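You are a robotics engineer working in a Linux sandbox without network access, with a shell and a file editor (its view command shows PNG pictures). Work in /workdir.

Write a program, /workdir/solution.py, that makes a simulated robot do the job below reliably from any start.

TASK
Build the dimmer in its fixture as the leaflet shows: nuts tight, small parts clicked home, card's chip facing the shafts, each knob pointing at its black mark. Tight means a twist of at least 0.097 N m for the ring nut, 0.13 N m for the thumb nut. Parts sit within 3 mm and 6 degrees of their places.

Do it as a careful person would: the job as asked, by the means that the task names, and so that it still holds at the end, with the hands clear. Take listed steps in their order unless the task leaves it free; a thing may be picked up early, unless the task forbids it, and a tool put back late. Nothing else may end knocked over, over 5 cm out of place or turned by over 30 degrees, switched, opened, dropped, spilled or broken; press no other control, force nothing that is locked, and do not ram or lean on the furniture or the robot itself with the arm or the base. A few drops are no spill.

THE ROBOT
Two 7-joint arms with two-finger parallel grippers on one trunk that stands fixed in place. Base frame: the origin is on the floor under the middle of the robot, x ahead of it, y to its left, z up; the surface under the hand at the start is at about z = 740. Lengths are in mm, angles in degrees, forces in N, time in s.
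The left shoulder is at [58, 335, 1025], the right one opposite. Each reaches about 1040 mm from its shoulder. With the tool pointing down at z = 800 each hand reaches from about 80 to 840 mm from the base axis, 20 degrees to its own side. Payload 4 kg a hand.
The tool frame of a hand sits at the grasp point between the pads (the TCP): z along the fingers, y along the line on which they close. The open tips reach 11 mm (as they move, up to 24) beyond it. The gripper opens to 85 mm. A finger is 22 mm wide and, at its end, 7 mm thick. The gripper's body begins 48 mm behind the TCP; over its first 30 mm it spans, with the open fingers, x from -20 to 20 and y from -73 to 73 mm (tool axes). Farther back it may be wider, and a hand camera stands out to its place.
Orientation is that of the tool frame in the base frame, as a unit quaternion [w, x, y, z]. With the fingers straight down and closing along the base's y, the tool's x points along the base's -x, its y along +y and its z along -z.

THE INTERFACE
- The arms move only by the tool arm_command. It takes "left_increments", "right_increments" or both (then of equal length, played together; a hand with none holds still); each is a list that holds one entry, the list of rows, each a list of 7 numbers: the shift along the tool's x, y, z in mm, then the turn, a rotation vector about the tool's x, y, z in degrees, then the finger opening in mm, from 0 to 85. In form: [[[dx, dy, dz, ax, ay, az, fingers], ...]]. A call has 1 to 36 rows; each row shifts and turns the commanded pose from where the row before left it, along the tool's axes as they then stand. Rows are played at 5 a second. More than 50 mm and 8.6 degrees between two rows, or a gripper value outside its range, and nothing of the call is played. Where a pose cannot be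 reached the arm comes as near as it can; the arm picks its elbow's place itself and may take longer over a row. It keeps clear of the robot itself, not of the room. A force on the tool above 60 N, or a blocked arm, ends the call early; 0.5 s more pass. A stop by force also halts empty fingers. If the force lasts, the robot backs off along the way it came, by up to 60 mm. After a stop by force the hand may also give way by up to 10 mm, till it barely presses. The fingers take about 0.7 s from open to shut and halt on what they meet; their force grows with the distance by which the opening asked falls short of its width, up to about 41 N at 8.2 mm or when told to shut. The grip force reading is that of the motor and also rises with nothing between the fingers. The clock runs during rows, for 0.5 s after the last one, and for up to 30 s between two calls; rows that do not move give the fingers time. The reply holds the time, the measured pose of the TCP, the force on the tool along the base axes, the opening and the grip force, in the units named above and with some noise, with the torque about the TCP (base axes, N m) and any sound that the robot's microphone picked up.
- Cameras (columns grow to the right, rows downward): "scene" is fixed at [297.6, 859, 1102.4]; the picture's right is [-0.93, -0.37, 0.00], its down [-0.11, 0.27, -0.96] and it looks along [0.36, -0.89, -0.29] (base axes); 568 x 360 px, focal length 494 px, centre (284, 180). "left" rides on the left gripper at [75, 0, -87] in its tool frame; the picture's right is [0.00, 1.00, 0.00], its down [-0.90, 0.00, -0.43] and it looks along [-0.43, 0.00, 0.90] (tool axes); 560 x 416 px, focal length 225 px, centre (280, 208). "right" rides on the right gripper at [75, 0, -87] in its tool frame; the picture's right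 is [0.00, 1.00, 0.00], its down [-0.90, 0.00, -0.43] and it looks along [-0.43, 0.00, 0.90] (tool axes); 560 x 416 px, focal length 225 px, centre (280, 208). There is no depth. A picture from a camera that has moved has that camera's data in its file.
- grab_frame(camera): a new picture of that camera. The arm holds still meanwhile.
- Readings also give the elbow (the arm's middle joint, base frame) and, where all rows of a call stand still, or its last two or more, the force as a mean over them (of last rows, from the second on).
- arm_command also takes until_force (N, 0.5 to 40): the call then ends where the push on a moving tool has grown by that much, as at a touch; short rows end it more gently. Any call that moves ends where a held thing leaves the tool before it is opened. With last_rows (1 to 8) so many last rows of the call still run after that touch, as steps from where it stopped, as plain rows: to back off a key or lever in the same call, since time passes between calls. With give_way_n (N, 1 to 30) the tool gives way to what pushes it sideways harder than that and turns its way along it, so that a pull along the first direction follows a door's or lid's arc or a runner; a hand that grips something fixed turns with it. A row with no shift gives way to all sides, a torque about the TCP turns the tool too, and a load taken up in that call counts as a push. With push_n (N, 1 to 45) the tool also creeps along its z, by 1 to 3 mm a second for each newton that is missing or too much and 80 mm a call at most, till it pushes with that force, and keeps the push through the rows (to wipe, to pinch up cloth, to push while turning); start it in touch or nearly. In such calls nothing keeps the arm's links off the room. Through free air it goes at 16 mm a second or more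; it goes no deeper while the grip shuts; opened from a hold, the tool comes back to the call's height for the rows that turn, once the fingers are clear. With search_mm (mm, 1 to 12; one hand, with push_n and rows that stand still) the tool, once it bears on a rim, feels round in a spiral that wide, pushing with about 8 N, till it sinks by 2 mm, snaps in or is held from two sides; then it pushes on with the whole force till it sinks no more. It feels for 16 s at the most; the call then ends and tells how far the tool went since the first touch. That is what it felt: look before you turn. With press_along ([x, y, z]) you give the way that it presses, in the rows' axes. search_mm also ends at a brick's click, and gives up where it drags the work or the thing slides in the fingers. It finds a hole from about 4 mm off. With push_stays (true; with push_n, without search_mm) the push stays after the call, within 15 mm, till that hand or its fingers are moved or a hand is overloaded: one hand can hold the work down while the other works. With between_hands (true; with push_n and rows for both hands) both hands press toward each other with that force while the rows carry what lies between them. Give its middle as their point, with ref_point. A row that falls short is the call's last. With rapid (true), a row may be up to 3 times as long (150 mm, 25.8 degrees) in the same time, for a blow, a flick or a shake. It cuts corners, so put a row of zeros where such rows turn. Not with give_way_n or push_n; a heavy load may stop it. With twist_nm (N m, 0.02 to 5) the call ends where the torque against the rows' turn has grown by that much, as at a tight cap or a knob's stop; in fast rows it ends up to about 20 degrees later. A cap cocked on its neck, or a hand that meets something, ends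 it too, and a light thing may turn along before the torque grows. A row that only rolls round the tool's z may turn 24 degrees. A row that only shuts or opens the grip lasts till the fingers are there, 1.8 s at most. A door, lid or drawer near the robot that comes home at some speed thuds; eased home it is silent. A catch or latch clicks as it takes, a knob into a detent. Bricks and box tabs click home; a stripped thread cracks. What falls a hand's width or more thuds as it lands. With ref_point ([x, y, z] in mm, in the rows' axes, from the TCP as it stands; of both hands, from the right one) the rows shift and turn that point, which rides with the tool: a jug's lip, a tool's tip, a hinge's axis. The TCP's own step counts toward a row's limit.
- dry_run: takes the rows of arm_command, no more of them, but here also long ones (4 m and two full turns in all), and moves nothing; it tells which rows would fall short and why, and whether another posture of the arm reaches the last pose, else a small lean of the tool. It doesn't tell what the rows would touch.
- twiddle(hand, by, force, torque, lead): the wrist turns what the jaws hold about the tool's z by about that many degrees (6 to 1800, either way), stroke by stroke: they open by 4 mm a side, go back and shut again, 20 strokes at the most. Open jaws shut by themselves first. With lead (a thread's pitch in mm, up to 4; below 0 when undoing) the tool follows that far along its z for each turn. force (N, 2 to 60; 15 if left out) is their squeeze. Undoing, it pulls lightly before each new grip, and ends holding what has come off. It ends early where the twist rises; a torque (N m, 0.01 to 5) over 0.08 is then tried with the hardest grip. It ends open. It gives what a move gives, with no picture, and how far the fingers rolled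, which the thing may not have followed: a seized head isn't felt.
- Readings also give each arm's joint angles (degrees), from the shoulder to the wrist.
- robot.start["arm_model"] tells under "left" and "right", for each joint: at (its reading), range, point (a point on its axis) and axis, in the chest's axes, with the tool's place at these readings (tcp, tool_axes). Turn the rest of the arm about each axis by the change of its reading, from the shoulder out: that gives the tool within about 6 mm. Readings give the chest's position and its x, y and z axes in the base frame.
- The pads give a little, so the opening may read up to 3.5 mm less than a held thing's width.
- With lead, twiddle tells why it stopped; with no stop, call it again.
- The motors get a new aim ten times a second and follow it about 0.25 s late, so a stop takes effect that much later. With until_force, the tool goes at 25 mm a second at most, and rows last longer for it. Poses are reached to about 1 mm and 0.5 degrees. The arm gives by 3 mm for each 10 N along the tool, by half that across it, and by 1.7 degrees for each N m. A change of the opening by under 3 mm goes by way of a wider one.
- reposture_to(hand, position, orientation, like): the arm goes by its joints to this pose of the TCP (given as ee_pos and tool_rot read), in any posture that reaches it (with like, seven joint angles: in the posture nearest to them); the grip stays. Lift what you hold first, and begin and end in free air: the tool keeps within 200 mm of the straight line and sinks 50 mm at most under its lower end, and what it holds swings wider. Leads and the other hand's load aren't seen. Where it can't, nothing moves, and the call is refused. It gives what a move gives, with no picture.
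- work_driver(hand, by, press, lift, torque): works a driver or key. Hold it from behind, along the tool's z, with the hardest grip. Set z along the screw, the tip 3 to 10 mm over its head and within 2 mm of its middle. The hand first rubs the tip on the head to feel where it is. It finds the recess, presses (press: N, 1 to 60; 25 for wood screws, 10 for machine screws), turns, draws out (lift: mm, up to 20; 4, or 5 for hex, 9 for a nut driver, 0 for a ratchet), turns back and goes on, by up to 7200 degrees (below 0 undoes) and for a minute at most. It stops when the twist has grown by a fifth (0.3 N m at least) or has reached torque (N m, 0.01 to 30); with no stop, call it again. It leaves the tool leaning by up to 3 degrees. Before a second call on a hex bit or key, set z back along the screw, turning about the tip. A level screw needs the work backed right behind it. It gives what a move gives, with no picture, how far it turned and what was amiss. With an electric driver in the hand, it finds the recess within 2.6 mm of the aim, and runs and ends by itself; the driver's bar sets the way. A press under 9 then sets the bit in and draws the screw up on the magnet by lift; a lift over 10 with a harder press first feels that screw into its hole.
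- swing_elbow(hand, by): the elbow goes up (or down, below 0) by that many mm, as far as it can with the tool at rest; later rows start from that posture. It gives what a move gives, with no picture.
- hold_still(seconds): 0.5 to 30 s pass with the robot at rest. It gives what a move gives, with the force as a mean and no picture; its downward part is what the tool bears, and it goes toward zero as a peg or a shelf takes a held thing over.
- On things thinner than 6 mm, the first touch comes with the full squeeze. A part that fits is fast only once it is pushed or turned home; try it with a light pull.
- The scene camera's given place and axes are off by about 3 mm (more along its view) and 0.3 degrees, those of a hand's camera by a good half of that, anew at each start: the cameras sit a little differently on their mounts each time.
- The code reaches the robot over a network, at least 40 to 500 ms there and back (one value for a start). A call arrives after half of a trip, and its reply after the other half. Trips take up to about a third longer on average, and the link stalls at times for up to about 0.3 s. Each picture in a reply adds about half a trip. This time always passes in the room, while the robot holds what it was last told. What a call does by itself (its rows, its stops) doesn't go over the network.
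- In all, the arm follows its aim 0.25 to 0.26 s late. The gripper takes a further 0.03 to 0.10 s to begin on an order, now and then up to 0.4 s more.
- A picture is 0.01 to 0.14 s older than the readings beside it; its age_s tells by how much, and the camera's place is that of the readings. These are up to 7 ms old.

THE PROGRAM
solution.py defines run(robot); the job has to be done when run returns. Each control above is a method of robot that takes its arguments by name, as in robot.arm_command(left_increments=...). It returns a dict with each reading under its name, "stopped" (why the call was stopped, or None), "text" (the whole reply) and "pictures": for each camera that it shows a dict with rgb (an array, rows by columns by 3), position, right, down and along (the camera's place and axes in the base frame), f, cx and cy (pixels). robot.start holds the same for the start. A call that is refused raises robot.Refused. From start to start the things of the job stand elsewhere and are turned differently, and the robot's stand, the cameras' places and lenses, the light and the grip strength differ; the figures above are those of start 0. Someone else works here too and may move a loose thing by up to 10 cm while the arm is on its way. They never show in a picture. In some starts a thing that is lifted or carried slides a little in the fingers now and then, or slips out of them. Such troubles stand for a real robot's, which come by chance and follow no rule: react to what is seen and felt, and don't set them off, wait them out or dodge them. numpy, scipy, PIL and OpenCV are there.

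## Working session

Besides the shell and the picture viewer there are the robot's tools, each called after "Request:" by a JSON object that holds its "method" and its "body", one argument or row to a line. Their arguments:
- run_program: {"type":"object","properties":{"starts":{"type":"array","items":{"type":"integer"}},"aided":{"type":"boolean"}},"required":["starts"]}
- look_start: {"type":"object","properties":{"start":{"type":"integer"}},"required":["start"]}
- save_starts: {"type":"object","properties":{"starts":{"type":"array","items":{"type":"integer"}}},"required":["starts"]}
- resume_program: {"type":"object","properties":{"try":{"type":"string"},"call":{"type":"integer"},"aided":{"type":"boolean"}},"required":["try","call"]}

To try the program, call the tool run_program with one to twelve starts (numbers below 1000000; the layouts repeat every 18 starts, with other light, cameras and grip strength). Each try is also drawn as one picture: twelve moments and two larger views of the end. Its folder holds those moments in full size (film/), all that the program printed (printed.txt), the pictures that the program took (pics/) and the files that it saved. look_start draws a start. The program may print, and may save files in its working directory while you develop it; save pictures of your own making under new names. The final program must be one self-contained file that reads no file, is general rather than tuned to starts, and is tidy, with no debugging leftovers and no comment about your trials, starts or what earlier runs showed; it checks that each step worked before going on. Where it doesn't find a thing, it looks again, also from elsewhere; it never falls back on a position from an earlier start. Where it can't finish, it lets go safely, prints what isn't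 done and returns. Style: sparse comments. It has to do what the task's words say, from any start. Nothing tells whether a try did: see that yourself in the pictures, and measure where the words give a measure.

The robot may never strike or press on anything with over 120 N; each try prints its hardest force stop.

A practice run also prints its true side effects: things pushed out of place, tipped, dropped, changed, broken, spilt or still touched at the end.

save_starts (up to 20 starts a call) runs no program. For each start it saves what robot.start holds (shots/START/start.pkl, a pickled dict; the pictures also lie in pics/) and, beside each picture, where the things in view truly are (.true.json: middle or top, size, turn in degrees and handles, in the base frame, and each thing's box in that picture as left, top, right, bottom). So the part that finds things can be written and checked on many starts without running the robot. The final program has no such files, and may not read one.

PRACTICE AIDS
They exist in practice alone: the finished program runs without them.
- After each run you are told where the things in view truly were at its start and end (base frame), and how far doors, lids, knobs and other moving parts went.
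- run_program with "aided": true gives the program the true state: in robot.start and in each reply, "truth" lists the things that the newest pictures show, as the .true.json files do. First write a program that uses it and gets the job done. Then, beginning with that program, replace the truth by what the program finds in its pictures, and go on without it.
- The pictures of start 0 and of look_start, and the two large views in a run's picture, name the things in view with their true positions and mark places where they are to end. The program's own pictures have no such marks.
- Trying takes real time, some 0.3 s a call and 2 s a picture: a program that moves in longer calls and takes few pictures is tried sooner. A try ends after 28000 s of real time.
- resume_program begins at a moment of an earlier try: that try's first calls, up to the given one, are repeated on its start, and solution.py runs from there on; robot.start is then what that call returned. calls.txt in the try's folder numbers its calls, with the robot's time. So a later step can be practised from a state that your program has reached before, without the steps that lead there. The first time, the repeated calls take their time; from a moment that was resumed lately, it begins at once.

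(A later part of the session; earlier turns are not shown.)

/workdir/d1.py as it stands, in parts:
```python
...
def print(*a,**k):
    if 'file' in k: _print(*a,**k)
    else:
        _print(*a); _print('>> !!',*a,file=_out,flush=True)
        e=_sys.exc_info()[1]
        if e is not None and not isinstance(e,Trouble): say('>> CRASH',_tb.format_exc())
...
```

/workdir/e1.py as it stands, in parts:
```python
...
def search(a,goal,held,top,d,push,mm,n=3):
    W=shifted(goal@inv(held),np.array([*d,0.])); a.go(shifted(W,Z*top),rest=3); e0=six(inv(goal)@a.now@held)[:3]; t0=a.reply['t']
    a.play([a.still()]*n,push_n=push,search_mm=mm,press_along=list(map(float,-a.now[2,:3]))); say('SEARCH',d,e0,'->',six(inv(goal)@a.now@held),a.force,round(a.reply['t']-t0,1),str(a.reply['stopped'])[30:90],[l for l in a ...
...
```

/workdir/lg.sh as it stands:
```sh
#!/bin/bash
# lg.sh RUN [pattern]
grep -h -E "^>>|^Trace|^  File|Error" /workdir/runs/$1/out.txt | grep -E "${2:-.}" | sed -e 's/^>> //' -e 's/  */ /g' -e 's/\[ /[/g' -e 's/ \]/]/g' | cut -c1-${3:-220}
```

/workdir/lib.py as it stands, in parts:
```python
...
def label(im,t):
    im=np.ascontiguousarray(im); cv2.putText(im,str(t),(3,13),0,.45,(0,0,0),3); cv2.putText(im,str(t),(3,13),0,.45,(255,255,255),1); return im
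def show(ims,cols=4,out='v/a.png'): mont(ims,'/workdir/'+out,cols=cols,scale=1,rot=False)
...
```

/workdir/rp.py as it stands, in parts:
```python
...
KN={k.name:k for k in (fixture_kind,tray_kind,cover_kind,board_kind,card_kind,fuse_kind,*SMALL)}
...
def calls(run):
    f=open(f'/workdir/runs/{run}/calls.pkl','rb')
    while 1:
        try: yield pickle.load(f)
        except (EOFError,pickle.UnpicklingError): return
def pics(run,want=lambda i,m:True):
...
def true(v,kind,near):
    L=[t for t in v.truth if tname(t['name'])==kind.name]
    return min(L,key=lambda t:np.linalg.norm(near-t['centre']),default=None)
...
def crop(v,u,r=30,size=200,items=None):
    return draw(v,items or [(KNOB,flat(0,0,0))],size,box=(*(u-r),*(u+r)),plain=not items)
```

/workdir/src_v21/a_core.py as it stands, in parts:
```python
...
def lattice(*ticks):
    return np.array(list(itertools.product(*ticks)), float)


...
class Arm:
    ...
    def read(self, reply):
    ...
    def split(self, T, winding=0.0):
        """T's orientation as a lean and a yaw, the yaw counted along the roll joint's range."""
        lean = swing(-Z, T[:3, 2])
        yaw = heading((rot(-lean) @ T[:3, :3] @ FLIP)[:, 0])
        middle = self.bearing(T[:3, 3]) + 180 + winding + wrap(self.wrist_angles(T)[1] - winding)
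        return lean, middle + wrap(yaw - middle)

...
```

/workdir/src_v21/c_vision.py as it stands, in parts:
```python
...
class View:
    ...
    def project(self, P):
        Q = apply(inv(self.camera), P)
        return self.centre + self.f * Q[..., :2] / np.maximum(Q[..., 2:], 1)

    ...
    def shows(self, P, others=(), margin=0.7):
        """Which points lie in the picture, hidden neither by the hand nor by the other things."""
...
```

Request:
{"method": "run_program", "body": {
  "starts": [0,3,6,8,7,9,13,17,10,15,1,2],
  "aided": true
}}

```text
start 0: the program ran to its end; ended at 1172 s after 256 calls; force stops 0; side effects: none; picture: runs/022_start0/film.png
truly, at the start (base frame, mm): dimmer board middle [781.0, 231.0, 764.0], turned 49.0 degrees; dimmer cover middle [766.0, -4.0, 755.0], turned 91.0 degrees; blue relay middle [829.0, -111.0, 749.0], turned 87.0 degrees; red driver card middle [664.0, -235.0, 753.0], turned -90.0 degrees; ceramic fuse middle [664.0, -325.0, 755.0], turned -90.0 degrees; ring nut middle [669.0, 379.0, 744.0], turned -116.0 degrees; red knob middle [565.0, 186.0, 749.0], turned -22.0 degrees; red lamp lens middle [605.0, -415.0, 749.0], turned -179.0 degrees; ring nut middle [525.0, 273.0, 744.0], turned -61.0 degrees; yellow knob middle [848.0, 357.0, 749.0], turned 140.0 degrees; yellow lamp lens middle [535.0, 22.0, 749.0], turned -60.0 degrees; ring nut middle [510.0, 131.0, 744.0], turned -62.0 degrees; green knob middle [666.0, 192.0, 749.0], turned 24.0 degrees; green lamp lens middle [631.0, 128.0, 755.0], turned 157.0 degrees; ring nut middle [509.0, 62.0, 744.0], turned -36.0 degrees; blue knob middle [610.0, 200.0, 749.0], turned 20.0 degrees
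truly, at the end (base frame, mm): dimmer board middle [639.0, -11.0, 784.0], turned -90.0 degrees; dimmer cover middle [639.0, -11.0, 769.0], turned -90.0 degrees; blue relay middle [829.0, -111.0, 749.0], turned 87.0 degrees; red driver card middle [664.0, -235.0, 753.0], turned -90.0 degrees; ring nut middle [669.0, 379.0, 744.0], turned -116.0 degrees; red knob middle [565.0, 186.0, 749.0], turned -22.0 degrees; red lamp lens middle [605.0, -415.0, 749.0], turned -179.0 degrees; ring nut middle [525.0, 273.0, 744.0], turned -61.0 degrees; yellow knob middle [848.0, 357.0, 749.0], turned 140.0 degrees; yellow lamp lens middle [535.0, 22.0, 749.0], turned -60.0 degrees; ring nut middle [510.0, 131.0, 744.0], turned -62.0 degrees; green knob middle [666.0, 192.0, 749.0], turned 24.0 degrees; green lamp lens middle [631.0, 128.0, 755.0], turned 157.0 degrees; ring nut middle [509.0, 62.0, 744.0], turned -36.0 degrees; blue knob middle [610.0, 200.0, 749.0], turned 20.0 degrees; blue lamp lens middle [487.0, -304.0, 749.0], turned 173.0 degrees
large; not done: cover

start 3: the program ran to its end; ended at 683 s after 183 calls; force stops 0; side effects: none; picture: runs/022_start3/film.png
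truly, at the start (base frame, mm): dimmer board middle [879.0, 247.0, 764.0], turned -35.0 degrees; dimmer cover middle [898.0, -93.0, 755.0], turned -73.0 degrees; blue relay middle [647.0, -53.0, 749.0], turned 161.0 degrees; red driver card middle [764.0, -235.0, 753.0], turned -90.0 degrees; ceramic fuse middle [764.0, -325.0, 755.0], turned -90.0 degrees; ring nut middle [726.0, 282.0, 744.0], turned 6.0 degrees; red knob middle [671.0, 180.0, 749.0], turned 99.0 degrees; red lamp lens middle [598.0, -399.0, 749.0], turned 0.0 degrees; ring nut middle [710.0, 344.0, 744.0], turned -112.0 degrees; yellow knob middle [784.0, 346.0, 749.0], turned -24.0 degrees; yellow lamp lens middle [578.0, -343.0, 749.0], turned -117.0 degrees; ring nut middle [682.0, 231.0, 744.0], turned -88.0 degrees; green knob middle [666.0, 4.0, 749.0], turned 134.0 degrees; green lamp lens middle [634.0, 76.0, 749.0], turned 168.0 degrees; ring nut middle [584.0, 109.0, 744.0], turned -89.0 degrees; blue knob middle [643.0, 268.0, 749.0], turned -96.0 degrees
truly, at the end (base frame, mm): dimmer board middle [630.0, 19.0, 758.0], turned -83.0 degrees; dimmer cover middle [898.0, -93.0, 755.0], turned -73.0 degrees; blue relay middle [642.0, -69.0, 747.0], turned 163.0 degrees; red driver card middle [764.0, -235.0, 753.0], turned -90.0 degrees; ceramic fuse middle [764.0, -325.0, 755.0], turned -90.0 degrees; ring nut middle [726.0, 282.0, 744.0], turned 6.0 degrees; red knob middle [671.0, 180.0, 749.0], turned 99.0 degrees; red lamp lens middle [598.0, -399.0, 749.0], turned 0.0 degrees; ring nut middle [710.0, 344.0, 744.0], turned -112.0 degrees; yellow knob middle [784.0, 346.0, 749.0], turned -24.0 degrees; yellow lamp lens middle [578.0, -343.0, 749.0], turned -117.0 degrees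; ring nut middle [682.0, 231.0, 744.0], turned -88.0 degrees; green knob middle [612.0, 20.0, 749.0], turned 124.0 degrees; green lamp lens middle [615.0, 48.0, 746.0], turned -78.0 degrees; ring nut middle [584.0, 109.0, 744.0], turned -89.0 degrees; blue knob middle [643.0, 268.0, 749.0], turned -96.0 degrees
large; not done: board, cover

start 6: the program ran to its end; ended at 1282 s after 251 calls; force stops 0; side effects: none; picture: runs/022_start6/film.png
truly, at the start (base frame, mm): dimmer board middle [839.0, 82.0, 764.0], turned -57.0 degrees; dimmer cover middle [816.0, -150.0, 755.0], turned 83.0 degrees; blue relay middle [612.0, -238.0, 749.0], turned 59.0 degrees; red driver card middle [714.0, -285.0, 753.0], turned -90.0 degrees; ring nut middle [537.0, 151.0, 744.0], turned -79.0 degrees; red knob middle [616.0, 182.0, 749.0], turned -56.0 degrees; red lamp lens middle [575.0, -80.0, 749.0], turned 165.0 degrees; ring nut middle [725.0, 250.0, 744.0], turned -123.0 degrees; yellow knob middle [761.0, 303.0, 749.0], turned 142.0 degrees; ring nut middle [732.0, 211.0, 744.0], turned -115.0 degrees; green knob middle [691.0, 143.0, 749.0], turned -154.0 degrees; green lamp lens middle [571.0, -285.0, 749.0], turned 45.0 degrees; ring nut middle [586.0, 14.0, 744.0], turned 160.0 degrees; blue knob middle [739.0, 133.0, 749.0], turned 1.0 degrees; blue lamp lens middle [610.0, -316.0, 749.0], turned -144.0 degrees; thumb nut middle [556.0, 274.0, 746.0], turned 14.0 degrees
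truly, at the end (base frame, mm): dimmer board middle [689.0, -61.0, 784.0], turned -90.0 degrees; dimmer cover middle [581.0, -62.0, 761.0], turned -85.0 degrees; blue relay middle [612.0, -238.0, 749.0], turned 59.0 degrees; red driver card middle [714.0, -285.0, 753.0], turned -90.0 degrees; red lamp lens middle [624.0, -64.0, 746.0], turned -104.0 degrees; ring nut middle [725.0, 250.0, 744.0], turned -123.0 degrees; yellow knob middle [761.0, 303.0, 749.0], turned 142.0 degrees; yellow lamp lens middle [832.0, -304.0, 749.0], turned 162.0 degrees; ring nut middle [732.0, 211.0, 744.0], turned -115.0 degrees; green knob middle [691.0, 143.0, 749.0], turned -154.0 degrees; green lamp lens middle [571.0, -285.0, 749.0], turned 45.0 degrees; blue knob middle [739.0, 133.0, 749.0], turned 1.0 degrees; blue lamp lens middle [610.0, -316.0, 749.0], turned -144.0 degrees; thumb nut middle [556.0, 274.0, 746.0], turned 14.0 degrees; lead box middle [615.0, -575.0, 760.0], turned -2.0 degrees; blue lid middle [705.0, 485.0, 757.0], turned -90.0 degrees
large; not done: cover

start 8: the program ran to its end; ended at 941 s after 183 calls; force stops 0; side effects: none; picture: runs/022_start8/film.png
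truly, at the start (base frame, mm): dimmer board middle [822.0, 297.0, 764.0], turned -100.0 degrees; dimmer cover middle [797.0, 49.0, 755.0], turned -86.0 degrees; blue relay middle [488.0, 36.0, 749.0], turned 67.0 degrees; red driver card middle [664.0, -185.0, 753.0], turned -90.0 degrees; ceramic fuse middle [664.0, -275.0, 755.0], turned -90.0 degrees; ring nut middle [505.0, 317.0, 744.0], turned -129.0 degrees; red knob middle [723.0, 274.0, 749.0], turned 113.0 degrees; red lamp lens middle [545.0, -107.0, 749.0], turned -14.0 degrees; ring nut middle [653.0, 254.0, 744.0], turned -101.0 degrees; yellow knob middle [677.0, 384.0, 749.0], turned -26.0 degrees; yellow lamp lens middle [563.0, 2.0, 749.0], turned 30.0 degrees; ring nut middle [580.0, 255.0, 744.0], turned -78.0 degrees; green knob middle [724.0, 155.0, 749.0], turned -167.0 degrees; green lamp lens middle [498.0, -61.0, 749.0], turned 91.0 degrees; ring nut middle [492.0, 124.0, 744.0], turned -142.0 degrees; blue knob middle [743.0, 363.0, 749.0], turned -131.0 degrees
truly, at the end (base frame, mm): dimmer board middle [582.0, 155.0, 763.0], turned -102.0 degrees; dimmer cover middle [797.0, 49.0, 755.0], turned -86.0 degrees; blue relay middle [488.0, 36.0, 749.0], turned 67.0 degrees; red driver card middle [664.0, -185.0, 753.0], turned -90.0 degrees; ring nut middle [505.0, 317.0, 744.0], turned -129.0 degrees; red knob middle [723.0, 274.0, 749.0], turned 113.0 degrees; red lamp lens middle [545.0, -107.0, 749.0], turned -14.0 degrees; yellow knob middle [677.0, 384.0, 749.0], turned -26.0 degrees; yellow lamp lens middle [563.0, 2.0, 749.0], turned 30.0 degrees; ring nut middle [580.0, 255.0, 744.0], turned -78.0 degrees; green knob middle [724.0, 155.0, 749.0], turned -167.0 degrees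; green lamp lens middle [498.0, -61.0, 749.0], turned 91.0 degrees; ring nut middle [492.0, 124.0, 744.0], turned -142.0 degrees; blue knob middle [743.0, 363.0, 749.0], turned -131.0 degrees; blue lamp lens middle [556.0, -36.0, 749.0], turned -65.0 degrees; thumb nut middle [542.0, 214.0, 746.0], turned -177.0 degrees
large; not done: board, cover

start 7: the program ran to its end; ended at 433 s after 142 calls; force stops 0; side effects: dm relay on the floor; picture: runs/022_start7/film.png
truly, at the start (base frame, mm): dimmer board middle [811.0, 154.0, 764.0], turned -46.0 degrees; dimmer cover middle [772.0, -162.0, 755.0], turned -89.0 degrees; blue relay middle [553.0, -69.0, 749.0], turned 37.0 degrees; red driver card middle [664.0, -185.0, 753.0], turned -90.0 degrees; ceramic fuse middle [664.0, -275.0, 755.0], turned -90.0 degrees; ring nut middle [608.0, 364.0, 744.0], turned 42.0 degrees; red knob middle [676.0, 282.0, 749.0], turned -54.0 degrees; red lamp lens middle [530.0, -252.0, 749.0], turned -13.0 degrees; ring nut middle [474.0, 223.0, 744.0], turned -116.0 degrees; yellow knob middle [751.0, 361.0, 749.0], turned 32.0 degrees; ring nut middle [592.0, 300.0, 744.0], turned -56.0 degrees; green knob middle [675.0, 219.0, 749.0], turned -70.0 degrees; green lamp lens middle [492.0, -186.0, 749.0], turned -179.0 degrees; ring nut middle [575.0, 228.0, 744.0], turned 119.0 degrees; blue knob middle [779.0, 290.0, 749.0], turned -128.0 degrees; blue lamp lens middle [556.0, -202.0, 749.0], turned -134.0 degrees
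truly, at the end (base frame, mm): dimmer board middle [569.0, -27.0, 771.0], turned -78.0 degrees; dimmer cover middle [772.0, -162.0, 755.0], turned -89.0 degrees; blue relay middle [143.0, -245.0, 7.0], turned 28.0 degrees; ring nut middle [608.0, 364.0, 744.0], turned 42.0 degrees; red knob middle [676.0, 282.0, 749.0], turned -54.0 degrees; red lamp lens middle [530.0, -252.0, 749.0], turned -13.0 degrees; ring nut middle [474.0, 223.0, 744.0], turned -116.0 degrees; yellow knob middle [751.0, 361.0, 749.0], turned 32.0 degrees; ring nut middle [592.0, 300.0, 744.0], turned -56.0 degrees; green knob middle [675.0, 219.0, 749.0], turned -70.0 degrees; green lamp lens middle [492.0, -186.0, 749.0], turned -179.0 degrees; ring nut middle [575.0, 228.0, 744.0], turned 119.0 degrees; blue knob middle [779.0, 290.0, 749.0], turned -128.0 degrees; blue lamp lens middle [556.0, -202.0, 749.0], turned -134.0 degrees; thumb nut middle [496.0, 319.0, 746.0], turned -53.0 degrees; thumb nut middle [534.0, 199.0, 746.0], turned -115.0 degrees
large; not done: board, cover

start 9: the program ran to its end; ended at 1120 s after 435 calls; force stops 0; side effects: none; picture: runs/022_start9/film.png
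truly, at the start (base frame, mm): dimmer board middle [784.0, 286.0, 764.0], turned 37.0 degrees; dimmer cover middle [756.0, 56.0, 755.0], turned -72.0 degrees; blue relay middle [427.0, -27.0, 749.0], turned 80.0 degrees; red driver card middle [614.0, -235.0, 753.0], turned -90.0 degrees; ceramic fuse middle [614.0, -325.0, 755.0], turned -90.0 degrees; ring nut middle [482.0, 321.0, 744.0], turned 43.0 degrees; red knob middle [622.0, 185.0, 749.0], turned 19.0 degrees; red lamp lens middle [575.0, -322.0, 753.0], turned 65.0 degrees; ring nut middle [538.0, 208.0, 744.0], turned -118.0 degrees; yellow knob middle [664.0, 329.0, 749.0], turned -83.0 degrees; yellow lamp lens middle [673.0, -159.0, 749.0], turned 107.0 degrees; ring nut middle [556.0, 302.0, 744.0], turned -167.0 degrees; green knob middle [560.0, 162.0, 749.0], turned -154.0 degrees; green lamp lens middle [460.0, 6.0, 749.0], turned -56.0 degrees; ring nut middle [512.0, 145.0, 744.0], turned -34.0 degrees; blue knob middle [498.0, 252.0, 749.0], turned -107.0 degrees
truly, at the end (base frame, mm): dimmer board middle [590.0, -11.0, 784.0], turned -90.0 degrees; dimmer cover middle [591.0, -10.0, 769.0], turned -90.0 degrees; blue relay middle [427.0, -27.0, 749.0], turned 80.0 degrees; red knob middle [580.0, 49.0, 804.0], turned -90.0 degrees; red lamp lens middle [575.0, -322.0, 753.0], turned 65.0 degrees; yellow knob middle [580.0, 9.0, 804.0], turned -91.0 degrees; green knob middle [580.0, -31.0, 804.0], turned -90.0 degrees; green lamp lens middle [460.0, 6.0, 749.0], turned -56.0 degrees; blue knob middle [580.0, -71.0, 804.0], turned -90.0 degrees; thumb nut middle [428.0, 302.0, 746.0], turned 13.0 degrees; thumb nut middle [590.0, 89.0, 790.0], turned -164.0 degrees; lead box middle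 [515.0, -525.0, 760.0], turned -2.0 degrees; blue lid middle [605.0, 535.0, 757.0], turned -90.0 degrees; potentiometer box middle [505.0, -620.0, 765.0], turned 3.0 degrees; nut box middle [665.0, -530.0, 756.0], turned 4.0 degrees; knob box middle [660.0, -620.0, 762.0], turned -5.0 degrees

start 13: the program ran to its end; ended at 862 s after 316 calls; force stops 0; side effects: none; picture: runs/022_start13/film.png
truly, at the start (base frame, mm): dimmer board middle [825.0, 303.0, 764.0], turned 75.0 degrees; dimmer cover middle [647.0, 79.0, 755.0], turned 99.0 degrees; blue relay middle [454.0, -257.0, 749.0], turned 120.0 degrees; red driver card middle [564.0, -185.0, 753.0], turned -90.0 degrees; ceramic fuse middle [564.0, -275.0, 755.0], turned -90.0 degrees; ring nut middle [616.0, 349.0, 744.0], turned -126.0 degrees; red knob middle [639.0, 276.0, 749.0], turned -175.0 degrees; red lamp lens middle [515.0, -253.0, 753.0], turned 116.0 degrees; ring nut middle [563.0, 286.0, 744.0], turned 127.0 degrees; yellow knob middle [679.0, 330.0, 749.0], turned 166.0 degrees; yellow lamp lens middle [419.0, -350.0, 749.0], turned -62.0 degrees; ring nut middle [462.0, 203.0, 744.0], turned 70.0 degrees; green knob middle [621.0, 223.0, 749.0], turned 91.0 degrees; green lamp lens middle [449.0, -78.0, 749.0], turned -12.0 degrees; ring nut middle [404.0, 72.0, 744.0], turned 65.0 degrees; blue knob middle [435.0, 311.0, 749.0], turned 10.0 degrees
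truly, at the end (base frame, mm): dimmer board middle [539.0, 39.0, 784.0], turned -90.0 degrees; dimmer cover middle [539.0, 40.0, 769.0], turned -90.0 degrees; blue relay middle [454.0, -257.0, 749.0], turned 120.0 degrees; ring nut middle [616.0, 349.0, 744.0], turned -126.0 degrees; red knob middle [529.0, 99.0, 804.0], turned -91.0 degrees; red lamp lens middle [515.0, -253.0, 753.0], turned 116.0 degrees; ring nut middle [563.0, 286.0, 744.0], turned 127.0 degrees; yellow knob middle [529.0, 59.0, 804.0], turned -91.0 degrees; yellow lamp lens middle [419.0, -350.0, 749.0], turned -62.0 degrees; ring nut middle [462.0, 203.0, 744.0], turned 70.0 degrees; green knob middle [529.0, 19.0, 804.0], turned -90.0 degrees; green lamp lens middle [449.0, -78.0, 749.0], turned -12.0 degrees; ring nut middle [404.0, 72.0, 744.0], turned 65.0 degrees; blue knob middle [529.0, -21.0, 804.0], turned -90.0 degrees; thumb nut middle [540.0, 139.0, 795.0], turned -180.0 degrees; thumb nut middle [376.0, -153.0, 749.0], turned 178.0 degrees

start 17: the program ran to its end; ended at 2015 s after 459 calls; force stops 0; side effects: none; picture: runs/022_start17/film.png
truly, at the start (base frame, mm): dimmer board middle [519.0, 44.0, 764.0], turned -80.0 degrees; dimmer cover middle [732.0, 90.0, 755.0], turned 87.0 degrees; blue relay middle [498.0, -79.0, 749.0], turned 27.0 degrees; red driver card middle [664.0, -185.0, 753.0], turned -90.0 degrees; ceramic fuse middle [665.0, -275.0, 755.0], turned -90.0 degrees; ring nut middle [583.0, 401.0, 744.0], turned 74.0 degrees; red knob middle [686.0, 304.0, 749.0], turned -63.0 degrees; red lamp lens middle [820.0, -159.0, 749.0], turned 24.0 degrees; ring nut middle [595.0, 315.0, 744.0], turned 136.0 degrees; yellow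 knob middle [758.0, 390.0, 749.0], turned -76.0 degrees; yellow lamp lens middle [817.0, -275.0, 749.0], turned 29.0 degrees; ring nut middle [512.0, 258.0, 744.0], turned -117.0 degrees; green knob middle [711.0, 241.0, 749.0], turned 130.0 degrees; ring nut middle [535.0, 166.0, 744.0], turned -105.0 degrees; blue knob middle [562.0, 363.0, 749.0], turned 18.0 degrees; blue lamp lens middle [737.0, -156.0, 749.0], turned 69.0 degrees
truly, at the end (base frame, mm): dimmer cover middle [639.0, 39.0, 769.0], turned -90.0 degrees; red knob middle [630.0, 99.0, 804.0], turned -90.0 degrees; red lamp lens middle [657.0, 99.0, 787.0], turned 24.0 degrees; yellow knob middle [630.0, 59.0, 804.0], turned -91.0 degrees; yellow lamp lens middle [657.0, 59.0, 787.0], turned 26.0 degrees; ring nut middle [630.0, 59.0, 789.0], turned -126.0 degrees; green knob middle [630.0, 19.0, 804.0], turned -90.0 degrees; green lamp lens middle [657.0, 19.0, 787.0], turned 115.0 degrees; ring nut middle [630.0, 99.0, 789.0], turned -116.0 degrees; blue knob middle [630.0, -21.0, 804.0], turned -90.0 degrees; blue lamp lens middle [657.0, -21.0, 787.0], turned 69.0 degrees; thumb nut middle [640.0, 140.0, 790.0], turned -109.0 degrees; thumb nut middle [640.0, -60.0, 790.0], turned 6.0 degrees; lead box middle [565.0, -475.0, 760.0], turned -2.0 degrees; blue lid middle [655.0, 585.0, 757.0], turned -90.0 degrees; potentiometer box middle [555.0, -570.0, 765.0], turned 3.0 degrees

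start 10: the program ran to its end; ended at 2328 s after 501 calls; force stops 0; side effects: none; picture: runs/022_start10/film.png
truly, at the start (base frame, mm): dimmer board middle [773.0, 160.0, 764.0], turned 53.0 degrees; dimmer cover middle [778.0, -176.0, 755.0], turned 87.0 degrees; blue relay middle [534.0, -299.0, 749.0], turned -127.0 degrees; red driver card middle [664.0, -285.0, 753.0], turned -90.0 degrees; ceramic fuse middle [664.0, -375.0, 755.0], turned -90.0 degrees; ring nut middle [479.0, 229.0, 744.0], turned 109.0 degrees; red knob middle [601.0, 122.0, 749.0], turned -62.0 degrees; red lamp lens middle [512.0, -366.0, 749.0], turned 10.0 degrees; ring nut middle [532.0, 121.0, 744.0], turned -86.0 degrees; yellow knob middle [569.0, 192.0, 749.0], turned -135.0 degrees; yellow lamp lens middle [494.0, -115.0, 749.0], turned -93.0 degrees; ring nut middle [474.0, 80.0, 744.0], turned -35.0 degrees; green knob middle [675.0, 156.0, 749.0], turned 10.0 degrees; green lamp lens middle [511.0, -10.0, 749.0], turned 96.0 degrees; ring nut middle [553.0, 5.0, 744.0], turned -43.0 degrees; blue knob middle [669.0, 245.0, 749.0], turned -74.0 degrees
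truly, at the end (base frame, mm): dimmer board middle [640.0, -60.0, 785.0], turned -90.0 degrees; dimmer cover middle [641.0, -61.0, 769.0], turned -90.0 degrees; ring nut middle [630.0, -120.0, 789.0], turned 92.0 degrees; red knob middle [630.0, 0.0, 804.0], turned -90.0 degrees; ring nut middle [630.0, -40.0, 789.0], turned -109.0 degrees; yellow knob middle [630.0, -40.0, 804.0], turned -90.0 degrees; green knob middle [630.0, -80.0, 804.0], turned -90.0 degrees; green lamp lens middle [659.0, -81.0, 787.0], turned 97.0 degrees; blue knob middle [630.0, -120.0, 804.0], turned -90.0 degrees; blue lamp lens middle [659.0, -121.0, 787.0], turned 47.0 degrees; thumb nut middle [640.0, -160.0, 790.0], turned -125.0 degrees; lead box middle [565.0, -575.0, 760.0], turned -2.0 degrees; potentiometer box middle [555.0, -670.0, 765.0], turned 3.0 degrees; nut box middle [715.0, -580.0, 756.0], turned 4.0 degrees; knob box middle [710.0, -670.0, 762.0], turned -5.0 degrees; brown carton left bottom flap middle [560.0, -835.0, 748.0], turned to 0.0 degrees (shut 90.0, open 0.0)
truly, parts that move: brown carton left bottom flap turns from 90 (shut) to 0 (open) degrees: 0 at the start, 0 to 0 on the way, 0 at the end
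relay: the relay slipped in the fingers or out of them

start 15: the program ran to its end; ended at 2078 s after 483 calls; force stops 0; side effects: none; picture: runs/022_start15/film.png
truly, at the start (base frame, mm): dimmer board middle [750.0, 64.0, 764.0], turned 67.0 degrees; dimmer cover middle [726.0, -211.0, 755.0], turned 113.0 degrees; blue relay middle [445.0, -128.0, 749.0], turned -39.0 degrees; red driver card middle [614.0, -335.0, 753.0], turned -90.0 degrees; ceramic fuse middle [614.0, -425.0, 755.0], turned -90.0 degrees; ring nut middle [589.0, 249.0, 744.0], turned -53.0 degrees; red knob middle [588.0, 115.0, 749.0], turned -88.0 degrees; red lamp lens middle [433.0, -193.0, 749.0], turned -100.0 degrees; ring nut middle [658.0, 194.0, 744.0], turned -43.0 degrees; yellow knob middle [544.0, 178.0, 749.0], turned 141.0 degrees; yellow lamp lens middle [468.0, -90.0, 749.0], turned 151.0 degrees; ring nut middle [511.0, 87.0, 744.0], turned 43.0 degrees; green knob middle [588.0, 60.0, 749.0], turned -35.0 degrees; green lamp lens middle [432.0, -431.0, 749.0], turned 105.0 degrees; ring nut middle [420.0, 89.0, 744.0], turned 114.0 degrees; blue knob middle [596.0, 180.0, 749.0], turned -127.0 degrees
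truly, at the end (base frame, mm): dimmer board middle [590.0, -110.0, 785.0], turned -90.0 degrees; dimmer cover middle [590.0, -110.0, 769.0], turned -90.0 degrees; ring nut middle [579.0, -170.0, 789.0], turned -68.0 degrees; red knob middle [580.0, -50.0, 804.0], turned -90.0 degrees; yellow knob middle [580.0, -90.0, 804.0], turned -90.0 degrees; green knob middle [580.0, -130.0, 804.0], turned -90.0 degrees; green lamp lens middle [608.0, -130.0, 787.0], turned 105.0 degrees; blue knob middle [579.0, -170.0, 804.0], turned -90.0 degrees; blue lamp lens middle [608.0, -170.0, 787.0], turned -103.0 degrees; thumb nut middle [590.0, -210.0, 790.0], turned -36.0 degrees; lead box middle [515.0, -625.0, 760.0], turned -2.0 degrees; blue lid middle [605.0, 435.0, 757.0], turned -90.0 degrees; potentiometer box middle [505.0, -720.0, 765.0], turned 3.0 degrees; nut box middle [665.0, -630.0, 756.0], turned 4.0 degrees; knob box middle [660.0, -720.0, 762.0], turned -5.0 degrees; brown carton left bottom flap middle [510.0, -885.0, 748.0], turned to 0.0 degrees (shut 90.0, open 0.0)
truly, parts that move: brown carton left bottom flap turns from 90 (shut) to 0 (open) degrees: 0 at the start, 0 to 0 on the way, 0 at the end

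start 1: the program ran to its end; ended at 2090 s after 467 calls; force stops 0; side effects: none; picture: runs/022_start1/film.png
truly, at the start (base frame, mm): dimmer board middle [786.0, 139.0, 764.0], turned 6.0 degrees; dimmer cover middle [784.0, -100.0, 755.0], turned 54.0 degrees; blue relay middle [801.0, -315.0, 749.0], turned -5.0 degrees; red driver card middle [664.0, -235.0, 753.0], turned -90.0 degrees; ceramic fuse middle [665.0, -325.0, 755.0], turned -90.0 degrees; ring nut middle [634.0, 344.0, 744.0], turned 133.0 degrees; red knob middle [747.0, 209.0, 749.0], turned -99.0 degrees; red lamp lens middle [531.0, -22.0, 749.0], turned 157.0 degrees; ring nut middle [486.0, 202.0, 744.0], turned -97.0 degrees; yellow knob middle [604.0, 303.0, 749.0], turned -22.0 degrees; yellow lamp lens middle [519.0, 40.0, 749.0], turned -8.0 degrees; ring nut middle [627.0, 239.0, 744.0], turned -142.0 degrees; green knob middle [676.0, 218.0, 749.0], turned 32.0 degrees; green lamp lens middle [488.0, 59.0, 749.0], turned 145.0 degrees; ring nut middle [597.0, 194.0, 744.0], turned -171.0 degrees; blue knob middle [671.0, 290.0, 749.0], turned -105.0 degrees
truly, at the end (base frame, mm): dimmer cover middle [641.0, -10.0, 769.0], turned -90.0 degrees; red knob middle [630.0, 50.0, 804.0], turned -91.0 degrees; red lamp lens middle [659.0, 50.0, 787.0], turned 158.0 degrees; ring nut middle [630.0, -30.0, 789.0], turned -107.0 degrees; yellow knob middle [630.0, 10.0, 804.0], turned -91.0 degrees; yellow lamp lens middle [659.0, 10.0, 787.0], turned -8.0 degrees; ring nut middle [630.0, 10.0, 789.0], turned -152.0 degrees; green knob middle [630.0, -30.0, 804.0], turned -91.0 degrees; green lamp lens middle [659.0, -30.0, 787.0], turned 143.0 degrees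; ring nut middle [630.0, 50.0, 789.0], turned 177.0 degrees; blue knob middle [630.0, -70.0, 804.0], turned -91.0 degrees; blue lamp lens middle [659.0, -70.0, 787.0], turned 86.0 degrees; thumb nut middle [640.0, 90.0, 790.0], turned 108.0 degrees; thumb nut middle [640.0, -110.0, 790.0], turned -53.0 degrees; lead box middle [565.0, -525.0, 760.0], turned -2.0 degrees; blue lid middle [655.0, 535.0, 757.0], turned -90.0 degrees

start 2: the program ran to its end; ended at 2190 s after 503 calls; force stops 0; side effects: none; picture: runs/022_start2/film.png
truly, at the start (base frame, mm): dimmer board middle [721.0, 240.0, 764.0], turned -69.0 degrees; dimmer cover middle [770.0, -68.0, 755.0], turned -72.0 degrees; blue relay middle [469.0, 78.0, 749.0], turned 60.0 degrees; red driver card middle [664.0, -285.0, 753.0], turned -90.0 degrees; ceramic fuse middle [664.0, -375.0, 755.0], turned -90.0 degrees; ring nut middle [556.0, 279.0, 744.0], turned -37.0 degrees; red knob middle [521.0, 168.0, 749.0], turned 63.0 degrees; red lamp lens middle [879.0, -299.0, 749.0], turned 102.0 degrees; ring nut middle [584.0, 119.0, 744.0], turned -164.0 degrees; yellow knob middle [614.0, 311.0, 749.0], turned 148.0 degrees; yellow lamp lens middle [775.0, -315.0, 749.0], turned -156.0 degrees; ring nut middle [550.0, 113.0, 744.0], turned -87.0 degrees; green knob middle [726.0, 87.0, 749.0], turned 167.0 degrees; green lamp lens middle [520.0, -142.0, 749.0], turned -105.0 degrees; ring nut middle [507.0, 103.0, 744.0], turned -82.0 degrees; blue knob middle [575.0, 199.0, 749.0], turned -164.0 degrees
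truly, at the end (base frame, mm): dimmer board middle [640.0, -60.0, 785.0], turned -90.0 degrees; dimmer cover middle [640.0, -59.0, 769.0], turned -90.0 degrees; ring nut middle [630.0, -120.0, 789.0], turned -56.0 degrees; red lamp lens middle [658.0, 1.0, 787.0], turned 101.0 degrees; yellow knob middle [630.0, -40.0, 804.0], turned -92.0 degrees; yellow lamp lens middle [658.0, -39.0, 787.0], turned -157.0 degrees; ring nut middle [630.0, -40.0, 789.0], turned -98.0 degrees; green knob middle [630.0, -80.0, 804.0], turned -90.0 degrees; green lamp lens middle [658.0, -79.0, 787.0], turned -119.0 degrees; blue knob middle [630.0, -120.0, 804.0], turned -90.0 degrees; blue lamp lens middle [658.0, -119.0, 787.0], turned -1.0 degrees; thumb nut middle [640.0, -160.0, 790.0], turned 106.0 degrees; lead box middle [565.0, -575.0, 760.0], turned -2.0 degrees; blue lid middle [655.0, 485.0, 757.0], turned -90.0 degrees; potentiometer box middle [555.0, -670.0, 765.0], turned 3.0 degrees; nut box middle [715.0, -580.0, 756.0], turned 4.0 degrees
```

```bash
cd /workdir; for s in 0 3 7; do echo "--- $s"; ./lg.sh 022_start$s "FALL|large|!!|hover|grasp|insert|STOP|put_down|CRASH" 150 | uniq | head -44; done
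```

```text
--- 0
large board 1s ['[779.61 230.98 739.73 -0. -0. 139.32] s=0.74 TRUE d=[1.4 0. -0.2] yaw=-0 tilt=0']
hover left board 0.5s [-0.42 -0.33 0. 0.05] s=0.71 fall=0 TRUE d=[0.9 0. -0.2] yaw=-0 tilt=0
grasp left board [780.15 230.96 739.73] w=16.8 g=40.7 yaw=229 stretch=713
FALL board 0 0 0 0
!! board the board slipped in the fingers or out of them
large board 9s ['[636.92 -6.95 766.38 0.08 -0.35 -1.41] s=0.73 TRUE d=[0.2 -1. 0.1] yaw=0 tilt=0']
hover left board 0.5s [-0.08 -0.4 0. -0.11] s=0.71 fall=0 TRUE d=[0.3 -0.6 0.1] yaw=1 tilt=0
grasp left board [636.82 -7.35 766.38] w=17.0 g=40.6 yaw=88 stretch=654
FALL board 0 0 0 25
!! board the board slipped in the fingers or out of them
large board 8s ['[639.04 -9.41 759.44 -0.18 -0.02 0.16] s=0.72 TRUE d=[1. -0.7 0.1] yaw=-0 tilt=0']
hover left board 0.5s [-0.41 -0.05 0. -0.18] s=0.70 fall=0 TRUE d=[1.4 -0.6 0.1] yaw=0 tilt=0
grasp left board [638.63 -9.47 759.44] w=16.8 g=41.0 yaw=90 stretch=657
insert board False [0.32 -0.83 -0.7] 14s
STOP plan 2s cost=8.2 right w=58.0 lean=30 [539.6 -129.68 739.73 0. 0. 0.]
hover right cover 0.6s [-0.37 -0.23 0. 0.03] s=0.82 fall=0 TRUE d=[-0.3 -1. 0.3] yaw=-0 tilt=0
grasp right cover [766.3 -3.02 739.73] w=57.7 g=40.6 yaw=91 stretch=729
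put_down right cover [539.6 -129.68 739.73 0. 0. 0.]
hover right cover 0.7s [-1.77 1.6 0. 0.03] s=0.84 fall=0 TRUE d=[0.2 -0.9 0.3] yaw=-0 tilt=0
grasp right cover [537.83 -128.08 739.73] w=57.9 g=40.3 yaw=270 stretch=521
FALL cover 0 0 0 0
!! cover the cover slipped in the fingers or out of them
large cover 16s []
large cover 15s []
!! cover no cover was found
large cover 18s []
large cover 19s []
large cover 14s []
!! cover no cover was found
large cover 18s []
large cover 19s []
large cover 15s []
!! cover no cover was found
large cover 19s []
large cover 20s []
large cover 16s []
!! cover no cover was found
large cover 19s []
large cover 15s []
!! cover no cover was found
large cover 17s []
large cover 19s []
large cover 14s []
!! cover no cover was found
--- 3
large board 1s ['[878.29 247.51 740.19 -0. 0. 55.57] s=0.78 TRUE d=[0.7 -0.5 -0.7] yaw=-1 tilt=0']
hover left board 0.4s [0.39 -0.5 -0. 0.04] s=0.70 fall=0 TRUE d=[0.1 -0.5 -0.7] yaw=-1 tilt=0
grasp left board [878.93 247.54 740.19] w=16.5 g=23.9 yaw=146 stretch=709
FALL board -40 30 0 0
!! board the board slipped in the fingers or out of them
large board 5s []
large board 4s []
large board 5s []
!! board no board was found
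large board 5s []
!! board no board was found
large board 5s []
large board 6s []
large board 5s []
!! board no board was found
large board 5s []
large board 6s []
!! board no board was found
large board 6s []
large board 5s []
large board 6s []
!! board no board was found
large board 5s []
large board 6s []
!! board no board was found
large board 5s []
large board 6s []
!! board no board was found
large board 6s []
large board 5s []
!! board no board was found
!! SKIPPED board
!! large; not done: board, cover
--- 7
large board 1s ['[811.38 154.16 740.13 0. 0. 44.24] s=0.65 TRUE d=[-0.4 -0.2 -0.6] yaw=-0 tilt=0']
hover left board 0.5s [0.35 -0.61 0. 0.08] s=0.71 fall=0 TRUE d=[-1.1 0. -0.6] yaw=-0 tilt=0
grasp left board [812.06 153.96 740.13] w=16.9 g=39.0 yaw=134 stretch=709
FALL board -60 -50 30 0
!! board the board slipped in the fingers or out of them
large board 8s ['[578.76 -26.05 746.94 1.96 -18.71 12.58] s=0.71 TRUE d=[-1.1 0.7 0.9] yaw=0 tilt=19']
hover right board 0.4s [-0.15 0.4 -0.06 -0.28] s=0.70 fall=0 TRUE d=[-0.8 0.4 1.] yaw=1 tilt=19
!! board the fingers did not get round the board
large board 6s ['[578.17 -26.07 746.81 1.78 -18.18 11.98] s=0.73 TRUE d=[-1.7 0.6 0.9] yaw=-0 tilt=19']
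hover right board 0.4s [-0.36 0.34 -0.05 -0.19] s=0.71 fall=0 TRUE d=[-1.3 0.4 1.1] yaw=0 tilt=19
!! board the fingers did not get round the board
large board 7s ['[578.11 -26.12 746.55 1.86 -18.14 11.96] s=0.73 TRUE d=[-1.6 0.7 1.2] yaw=-0 tilt=19']
hover right board 0.5s [-0.33 0.22 0. -0.21] s=0.68 fall=0 TRUE d=[-1.3 0.6 1.3] yaw=0 tilt=19
!! board the fingers did not get round the board
large board 8s ['[578.09 -26.11 746.49 2.01 -18.13 11.96] s=0.73 TRUE d=[-1.6 0.7 1.2] yaw=-0 tilt=19']
hover right board 0.6s [-0.4 0.23 0. -0.15] s=0.69 fall=0 TRUE d=[-1.2 0.6 1.4] yaw=0 tilt=19
!! board the fingers did not get round the board
large board 8s ['[578. -26.2 746.78 1.61 -18.22 12.03] s=0.68 TRUE d=[-1.5 0.7 1.] yaw=-0 tilt=19']
hover right board 0.4s [-0.01 0.5 -0.05 -0.24] s=0.69 fall=0 TRUE d=[-1.4 0.2 1.] yaw=0 tilt=19
!! board the fingers did not get round the board
large board 9s ['[578.28 -26.22 746.94 1.71 -18.04 12.1] s=0.68 TRUE d=[-1.8 0.7 0.8] yaw=-0 tilt=19']
hover right board 0.5s [-0.58 0.41 0.25 -0.32] s=0.69 fall=0 TRUE d=[-1.1 0.5 0.7] yaw=0 tilt=19
!! board the fingers did not get round the board
large board 9s ['[578.29 -26.18 746.54 2.04 -18.3 11.99] s=0.72 TRUE d=[-1.7 0.8 1.2] yaw=-0 tilt=19']
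hover right board 0.5s [-0.45 0.27 0.26 -0.17] s=0.68 fall=0 TRUE d=[-1.2 0.7 1.1] yaw=0 tilt=19
!! board the fingers did not get round the board
large board 10s ['[578.11 -26.08 746.99 1.76 -18.12 12.01] s=0.71 TRUE d=[-1.6 0.6 0.7] yaw=-0 tilt=19']
hover right board 0.5s [-0.36 0.11 -0. -0.26] s=0.69 fall=0 TRUE d=[-1.3 0.6 0.8] yaw=0 tilt=19
!! board the fingers did not get round the board
!! SKIPPED board
!! large; not done: board, cover
```

```bash
cd /workdir && for s in 6 8; do echo "--- $s"; ./lg.sh 022_start$s "FALL|large|!!|hover|grasp|insert|STOP|put_down|CRASH" 150 | uniq | head -36; done
```

```text
--- 6
large board 1s ['[838.9 81.97 740.1 0. 0. 33.38] s=0.71 TRUE d=[0.1 0. -0.6] yaw=-0 tilt=0']
hover left board 0.5s [0.12 -0.32 0. 0.12] s=0.68 fall=0 TRUE d=[-0.2 0.2 -0.6] yaw=-0 tilt=0
grasp left board [839.18 81.76 740.1] w=17.0 g=44.5 yaw=153 stretch=718
FALL board 10 -5 25 0
!! board the board slipped in the fingers or out of them
large board 8s ['[711.78 -62.72 753.84 -0.07 -0.3 25.55] s=0.67 TRUE d=[1.4 0.7 -0.3] yaw=0 tilt=0']
hover right board 0.5s [0.47 0.01 -0. 0.24] s=0.71 fall=0 TRUE d=[0.9 0.5 -0.3] yaw=0 tilt=0
grasp right board [712.2 -62.51 753.85] w=16.5 g=44.9 yaw=296 stretch=696
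FALL board 0 60 0 0
!! board the board slipped in the fingers or out of them
large board 21s ['[690.08 -3.34 780.88 17.73 0.19 0.18] s=0.57 TRUE d=[-0.2 0.8 -0.2] yaw=1 tilt=19']
hover right board 0.9s [-0.78 1.23 -0.51 1.51] s=0.66 fall=0 TRUE d=[0.4 -0.5 -0.1] yaw=-1 tilt=19
grasp right board [689.3 -2.01 780.78] w=16.9 g=44.7 yaw=272 stretch=661
insert board False [-0.01 -0.26 -0.48] 15s
STOP plan 2s cost=11.4 right w=58.0 lean=30 [629.62 -460.44 740.1 0. 0. 60.]
hover right cover 0.6s [-0.33 0.12 0. 0.08] s=0.83 fall=0 TRUE d=[0.5 -0.2 -0.1] yaw=-0 tilt=0
grasp right cover [815.52 -149.81 740.1] w=58.9 g=44.2 yaw=264 stretch=722
put_down right cover [629.62 -460.44 740.1 0. 0. 60.]
hover right cover 0.7s [-0.19 0.13 0. -0.17] s=0.85 fall=0 TRUE d=[0.6 0.5 -0.1] yaw=0 tilt=0
grasp right cover [629.41 -460.53 740.1] w=57.7 g=44.4 yaw=150 stretch=586
FALL cover -45 0 0 0
!! cover the cover slipped in the fingers or out of them
large cover 16s []
large cover 23s []
large cover 15s []
!! cover no cover was found
large cover 18s []
large cover 19s []
large cover 14s []
!! cover no cover was found
large cover 19s []
large cover 20s []
large cover 16s []
!! cover no cover was found
large cover 21s []
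large cover 15s []
--- 8
large board 1s ['[821.62 297.37 740.03 0. -0. -10.02] s=0.77 TRUE d=[0.4 -0.4 -0.5] yaw=0 tilt=0']
hover left board 0.6s [-0.04 0.4 -0. -0.01] s=0.67 fall=0 TRUE d=[0.4 -0.8 -0.5] yaw=0 tilt=0
grasp left board [821.65 297.77 740.03] w=16.8 g=33.8 yaw=215 stretch=715
FALL board 0 120 0 0
!! board the board slipped in the fingers or out of them
large board 13s []
large board 9s []
large board 5s []
!! board no board was found
large board 16s []
large board 18s []
large board 5s []
!! board no board was found
large board 18s []
large board 26s []
large board 6s []
!! board no board was found
large board 16s []
large board 20s []
large board 5s []
!! board no board was found
large board 17s []
large board 22s []
large board 6s []
!! board no board was found
large board 19s []
large board 6s []
!! board no board was found
large board 17s []
large board 5s []
!! board no board was found
large board 16s []
large board 20s []
large board 6s []
!! board no board was found
!! SKIPPED board
```

```bash
cd /workdir && cat > t62.py <<'E'
from rp import *
ims=[]
for s,name in ((0,'cover'),(3,'board'),(6,'cover'),(7,'board'),(8,'board')):
    run=f'022_start{s}'
    n=sum(1 for c in calls(run) if c[0]=='meta')
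    V=list(pics(run,lambda i,m:i>=n-12))
    t=None
    for v in V:
        t=true(v,KN[name],np.zeros(3)) or t
    print(s,t,V[0].F[:3,3])
    c=np.array(t['centre'])
    V=[v for v in V if v.shows(c+lattice((-30,0,30),(-60,0,60),[10])).mean()>.6]
    V.sort(key=lambda v:-v.shows(c+lattice((-30,0,30),(-100,-60,0,60,100),[10])).mean())
    for v in V[:3]:
        u=v.project(c); ims.append(label(crop(v,u,130,330),f'{s}:{v.i}'))
show(ims,5)
E
python t62.py
```

```text
0 {'name': 'dimmer cover', 'centre': [639.0, -11.0, 769.0], 'size': [226.0, 58.0, 30.0], 'yaw': -90.0, 'tilt': 0, 'foot_top_z': [754.0, 784.0]} [639.36  -9.85 739.82]
3 {'name': 'dimmer board', 'centre': [630.0, 19.0, 758.0], 'size': [170.0, 48.0, 49.0], 'yaw': -83.0, 'tilt': 103, 'foot_top_z': [729.0, 787.0]} [739.87  -9.56 740.49]
6 {'name': 'dimmer cover', 'centre': [581.0, -62.0, 761.0], 'size': [226.0, 58.0, 30.0], 'yaw': -85.0, 'tilt': 177, 'foot_top_z': [740.0, 781.0]} [690.07 -60.67 740.2 ]
7 {'name': 'dimmer board', 'centre': [569.0, -27.0, 771.0], 'size': [170.0, 48.0, 49.0], 'yaw': -78.0, 'tilt': 19, 'foot_top_z': [740.0, 802.0]} [640.39  39.25 739.68]
8 {'name': 'dimmer board', 'centre': [582.0, 155.0, 763.0], 'size': [170.0, 48.0, 49.0], 'yaw': -102.0, 'tilt': 121, 'foot_top_z': [730.0, 796.0]} [639.41  40.68 740.05]
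```

View /workdir/v/a.png

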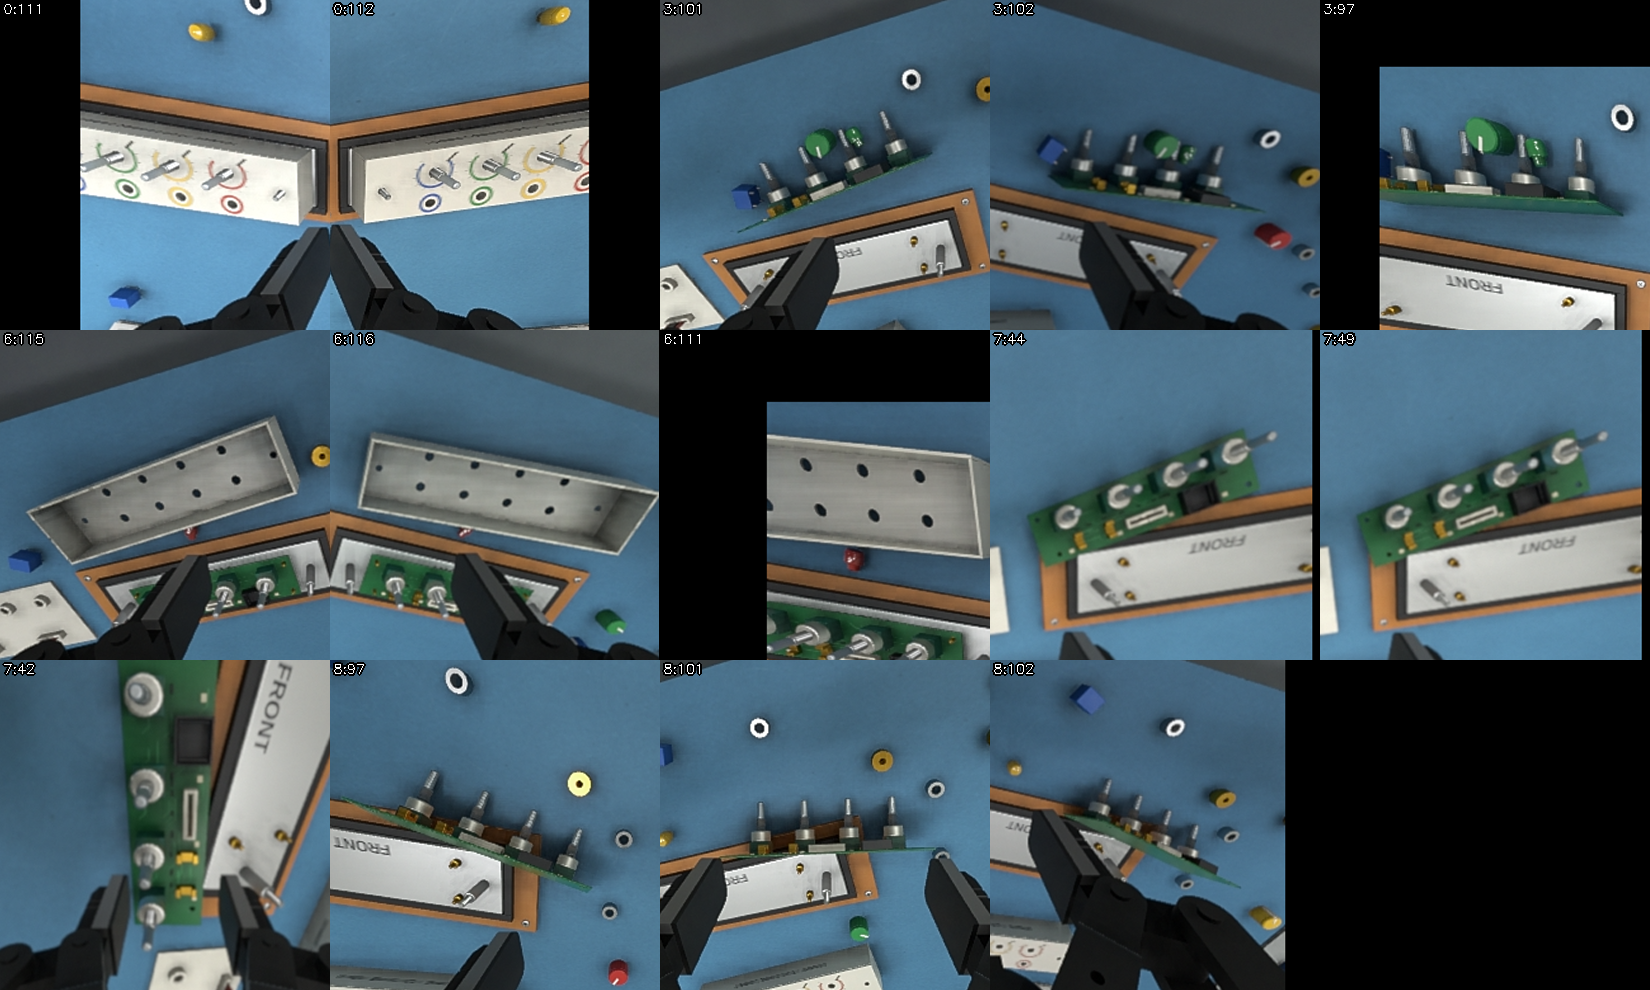

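```bash
cd /workdir && cat > t63.py <<'E'
import glob,re
tot=0
for d in sorted(glob.glob('runs/0[12][0-9]_start*')):
    if d<'runs/016': continue
    try: L=open(d+'/out.txt').read().split('\n')
    except: continue
    g=sum(l.startswith('>> grasp') for l in L); tot+=g
    last=None; ev=[]; forced=False
    for i,l in enumerate(L):
        if l.startswith('>> grasp'):
            last=l.split('[')[0][9:]; forced=False; t0=None; n0=i
            for k in range(i,0,-1):
                m=re.search(r' t=([\d.]+)',L[k])
                if m: t0=float(m.group(1)); break
        if l.startswith(('>> DROP','>> FALL')): forced=True
        if l.startswith('>> !!') and 'slip' in l and not forced:
            m=[x for x in L[i-2:i] if ' t=' in x]
            m=m[-1] if m else ''
            t=re.search(r' t=([\d.]+)',m); w=re.search(r' w([\d.]+)',m)
            ev.append(f"{last}+{float(t.group(1))-t0 if t else -1:.0f}s@{t and t.group(1)} w{w and w.group(1)} {'LEFT' if 'left the tool' in m else ''}")
    if ev: print(d[5:],g,ev)
print(tot, len([d for d in glob.glob('runs/0[12][0-9]_start*') if d>='runs/016']))
E
python t63.py; for r in 016 018 019 020 021 022; do echo -n "$r: "; ls -d runs/${r}_* | sed 's/.*start//' | tr '\n' ' '; echo; done
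```

```text
018_start5 15 ['right blue lens +76s@533.6 w7.5 ', 'right blue lens +33s@623.6 w7.4 ']
019_start7 7 ['left red knob +94s@397.3 w0.1 LEFT']
020_start10 20 ['left ring nut +4s@1096.1 w0.2 LEFT']
020_start13 19 ['right relay +4s@275.6 w0.0 LEFT', 'right card +5s@564.5 w0.1 LEFT']
020_start16 13 ['left ring nut +5s@824.8 w0.0 LEFT', 'right ring nut +42s@2100.8 w0.3 ']
020_start9 29 ['right ring nut +22s@1066.1 w0.1 ']
021_start13 19 ['left ring nut +28s@498.2 w0.0 LEFT']
021_start16 20 ['left ring nut +6s@1188.8 w0.1 LEFT']
021_start17 1 ['left board +7s@91.2 w6.0 ', 'left board +16s@100.2 w0.2 LEFT']
022_start10 20 ['right relay +5s@140.7 w0.1 LEFT']
782 59
016: 1 10 11 16 2 3 4 5 6 7 8 9 
018: 1 3 5 7 
019: 0 12 13 2 7 9 
020: 0 1 10 13 16 2 3 4 6 7 8 9 
021: 0 11 12 13 14 16 17 3 4 5 7 9 
022: 0 1 10 13 15 17 2 3 6 7 8 9 
```

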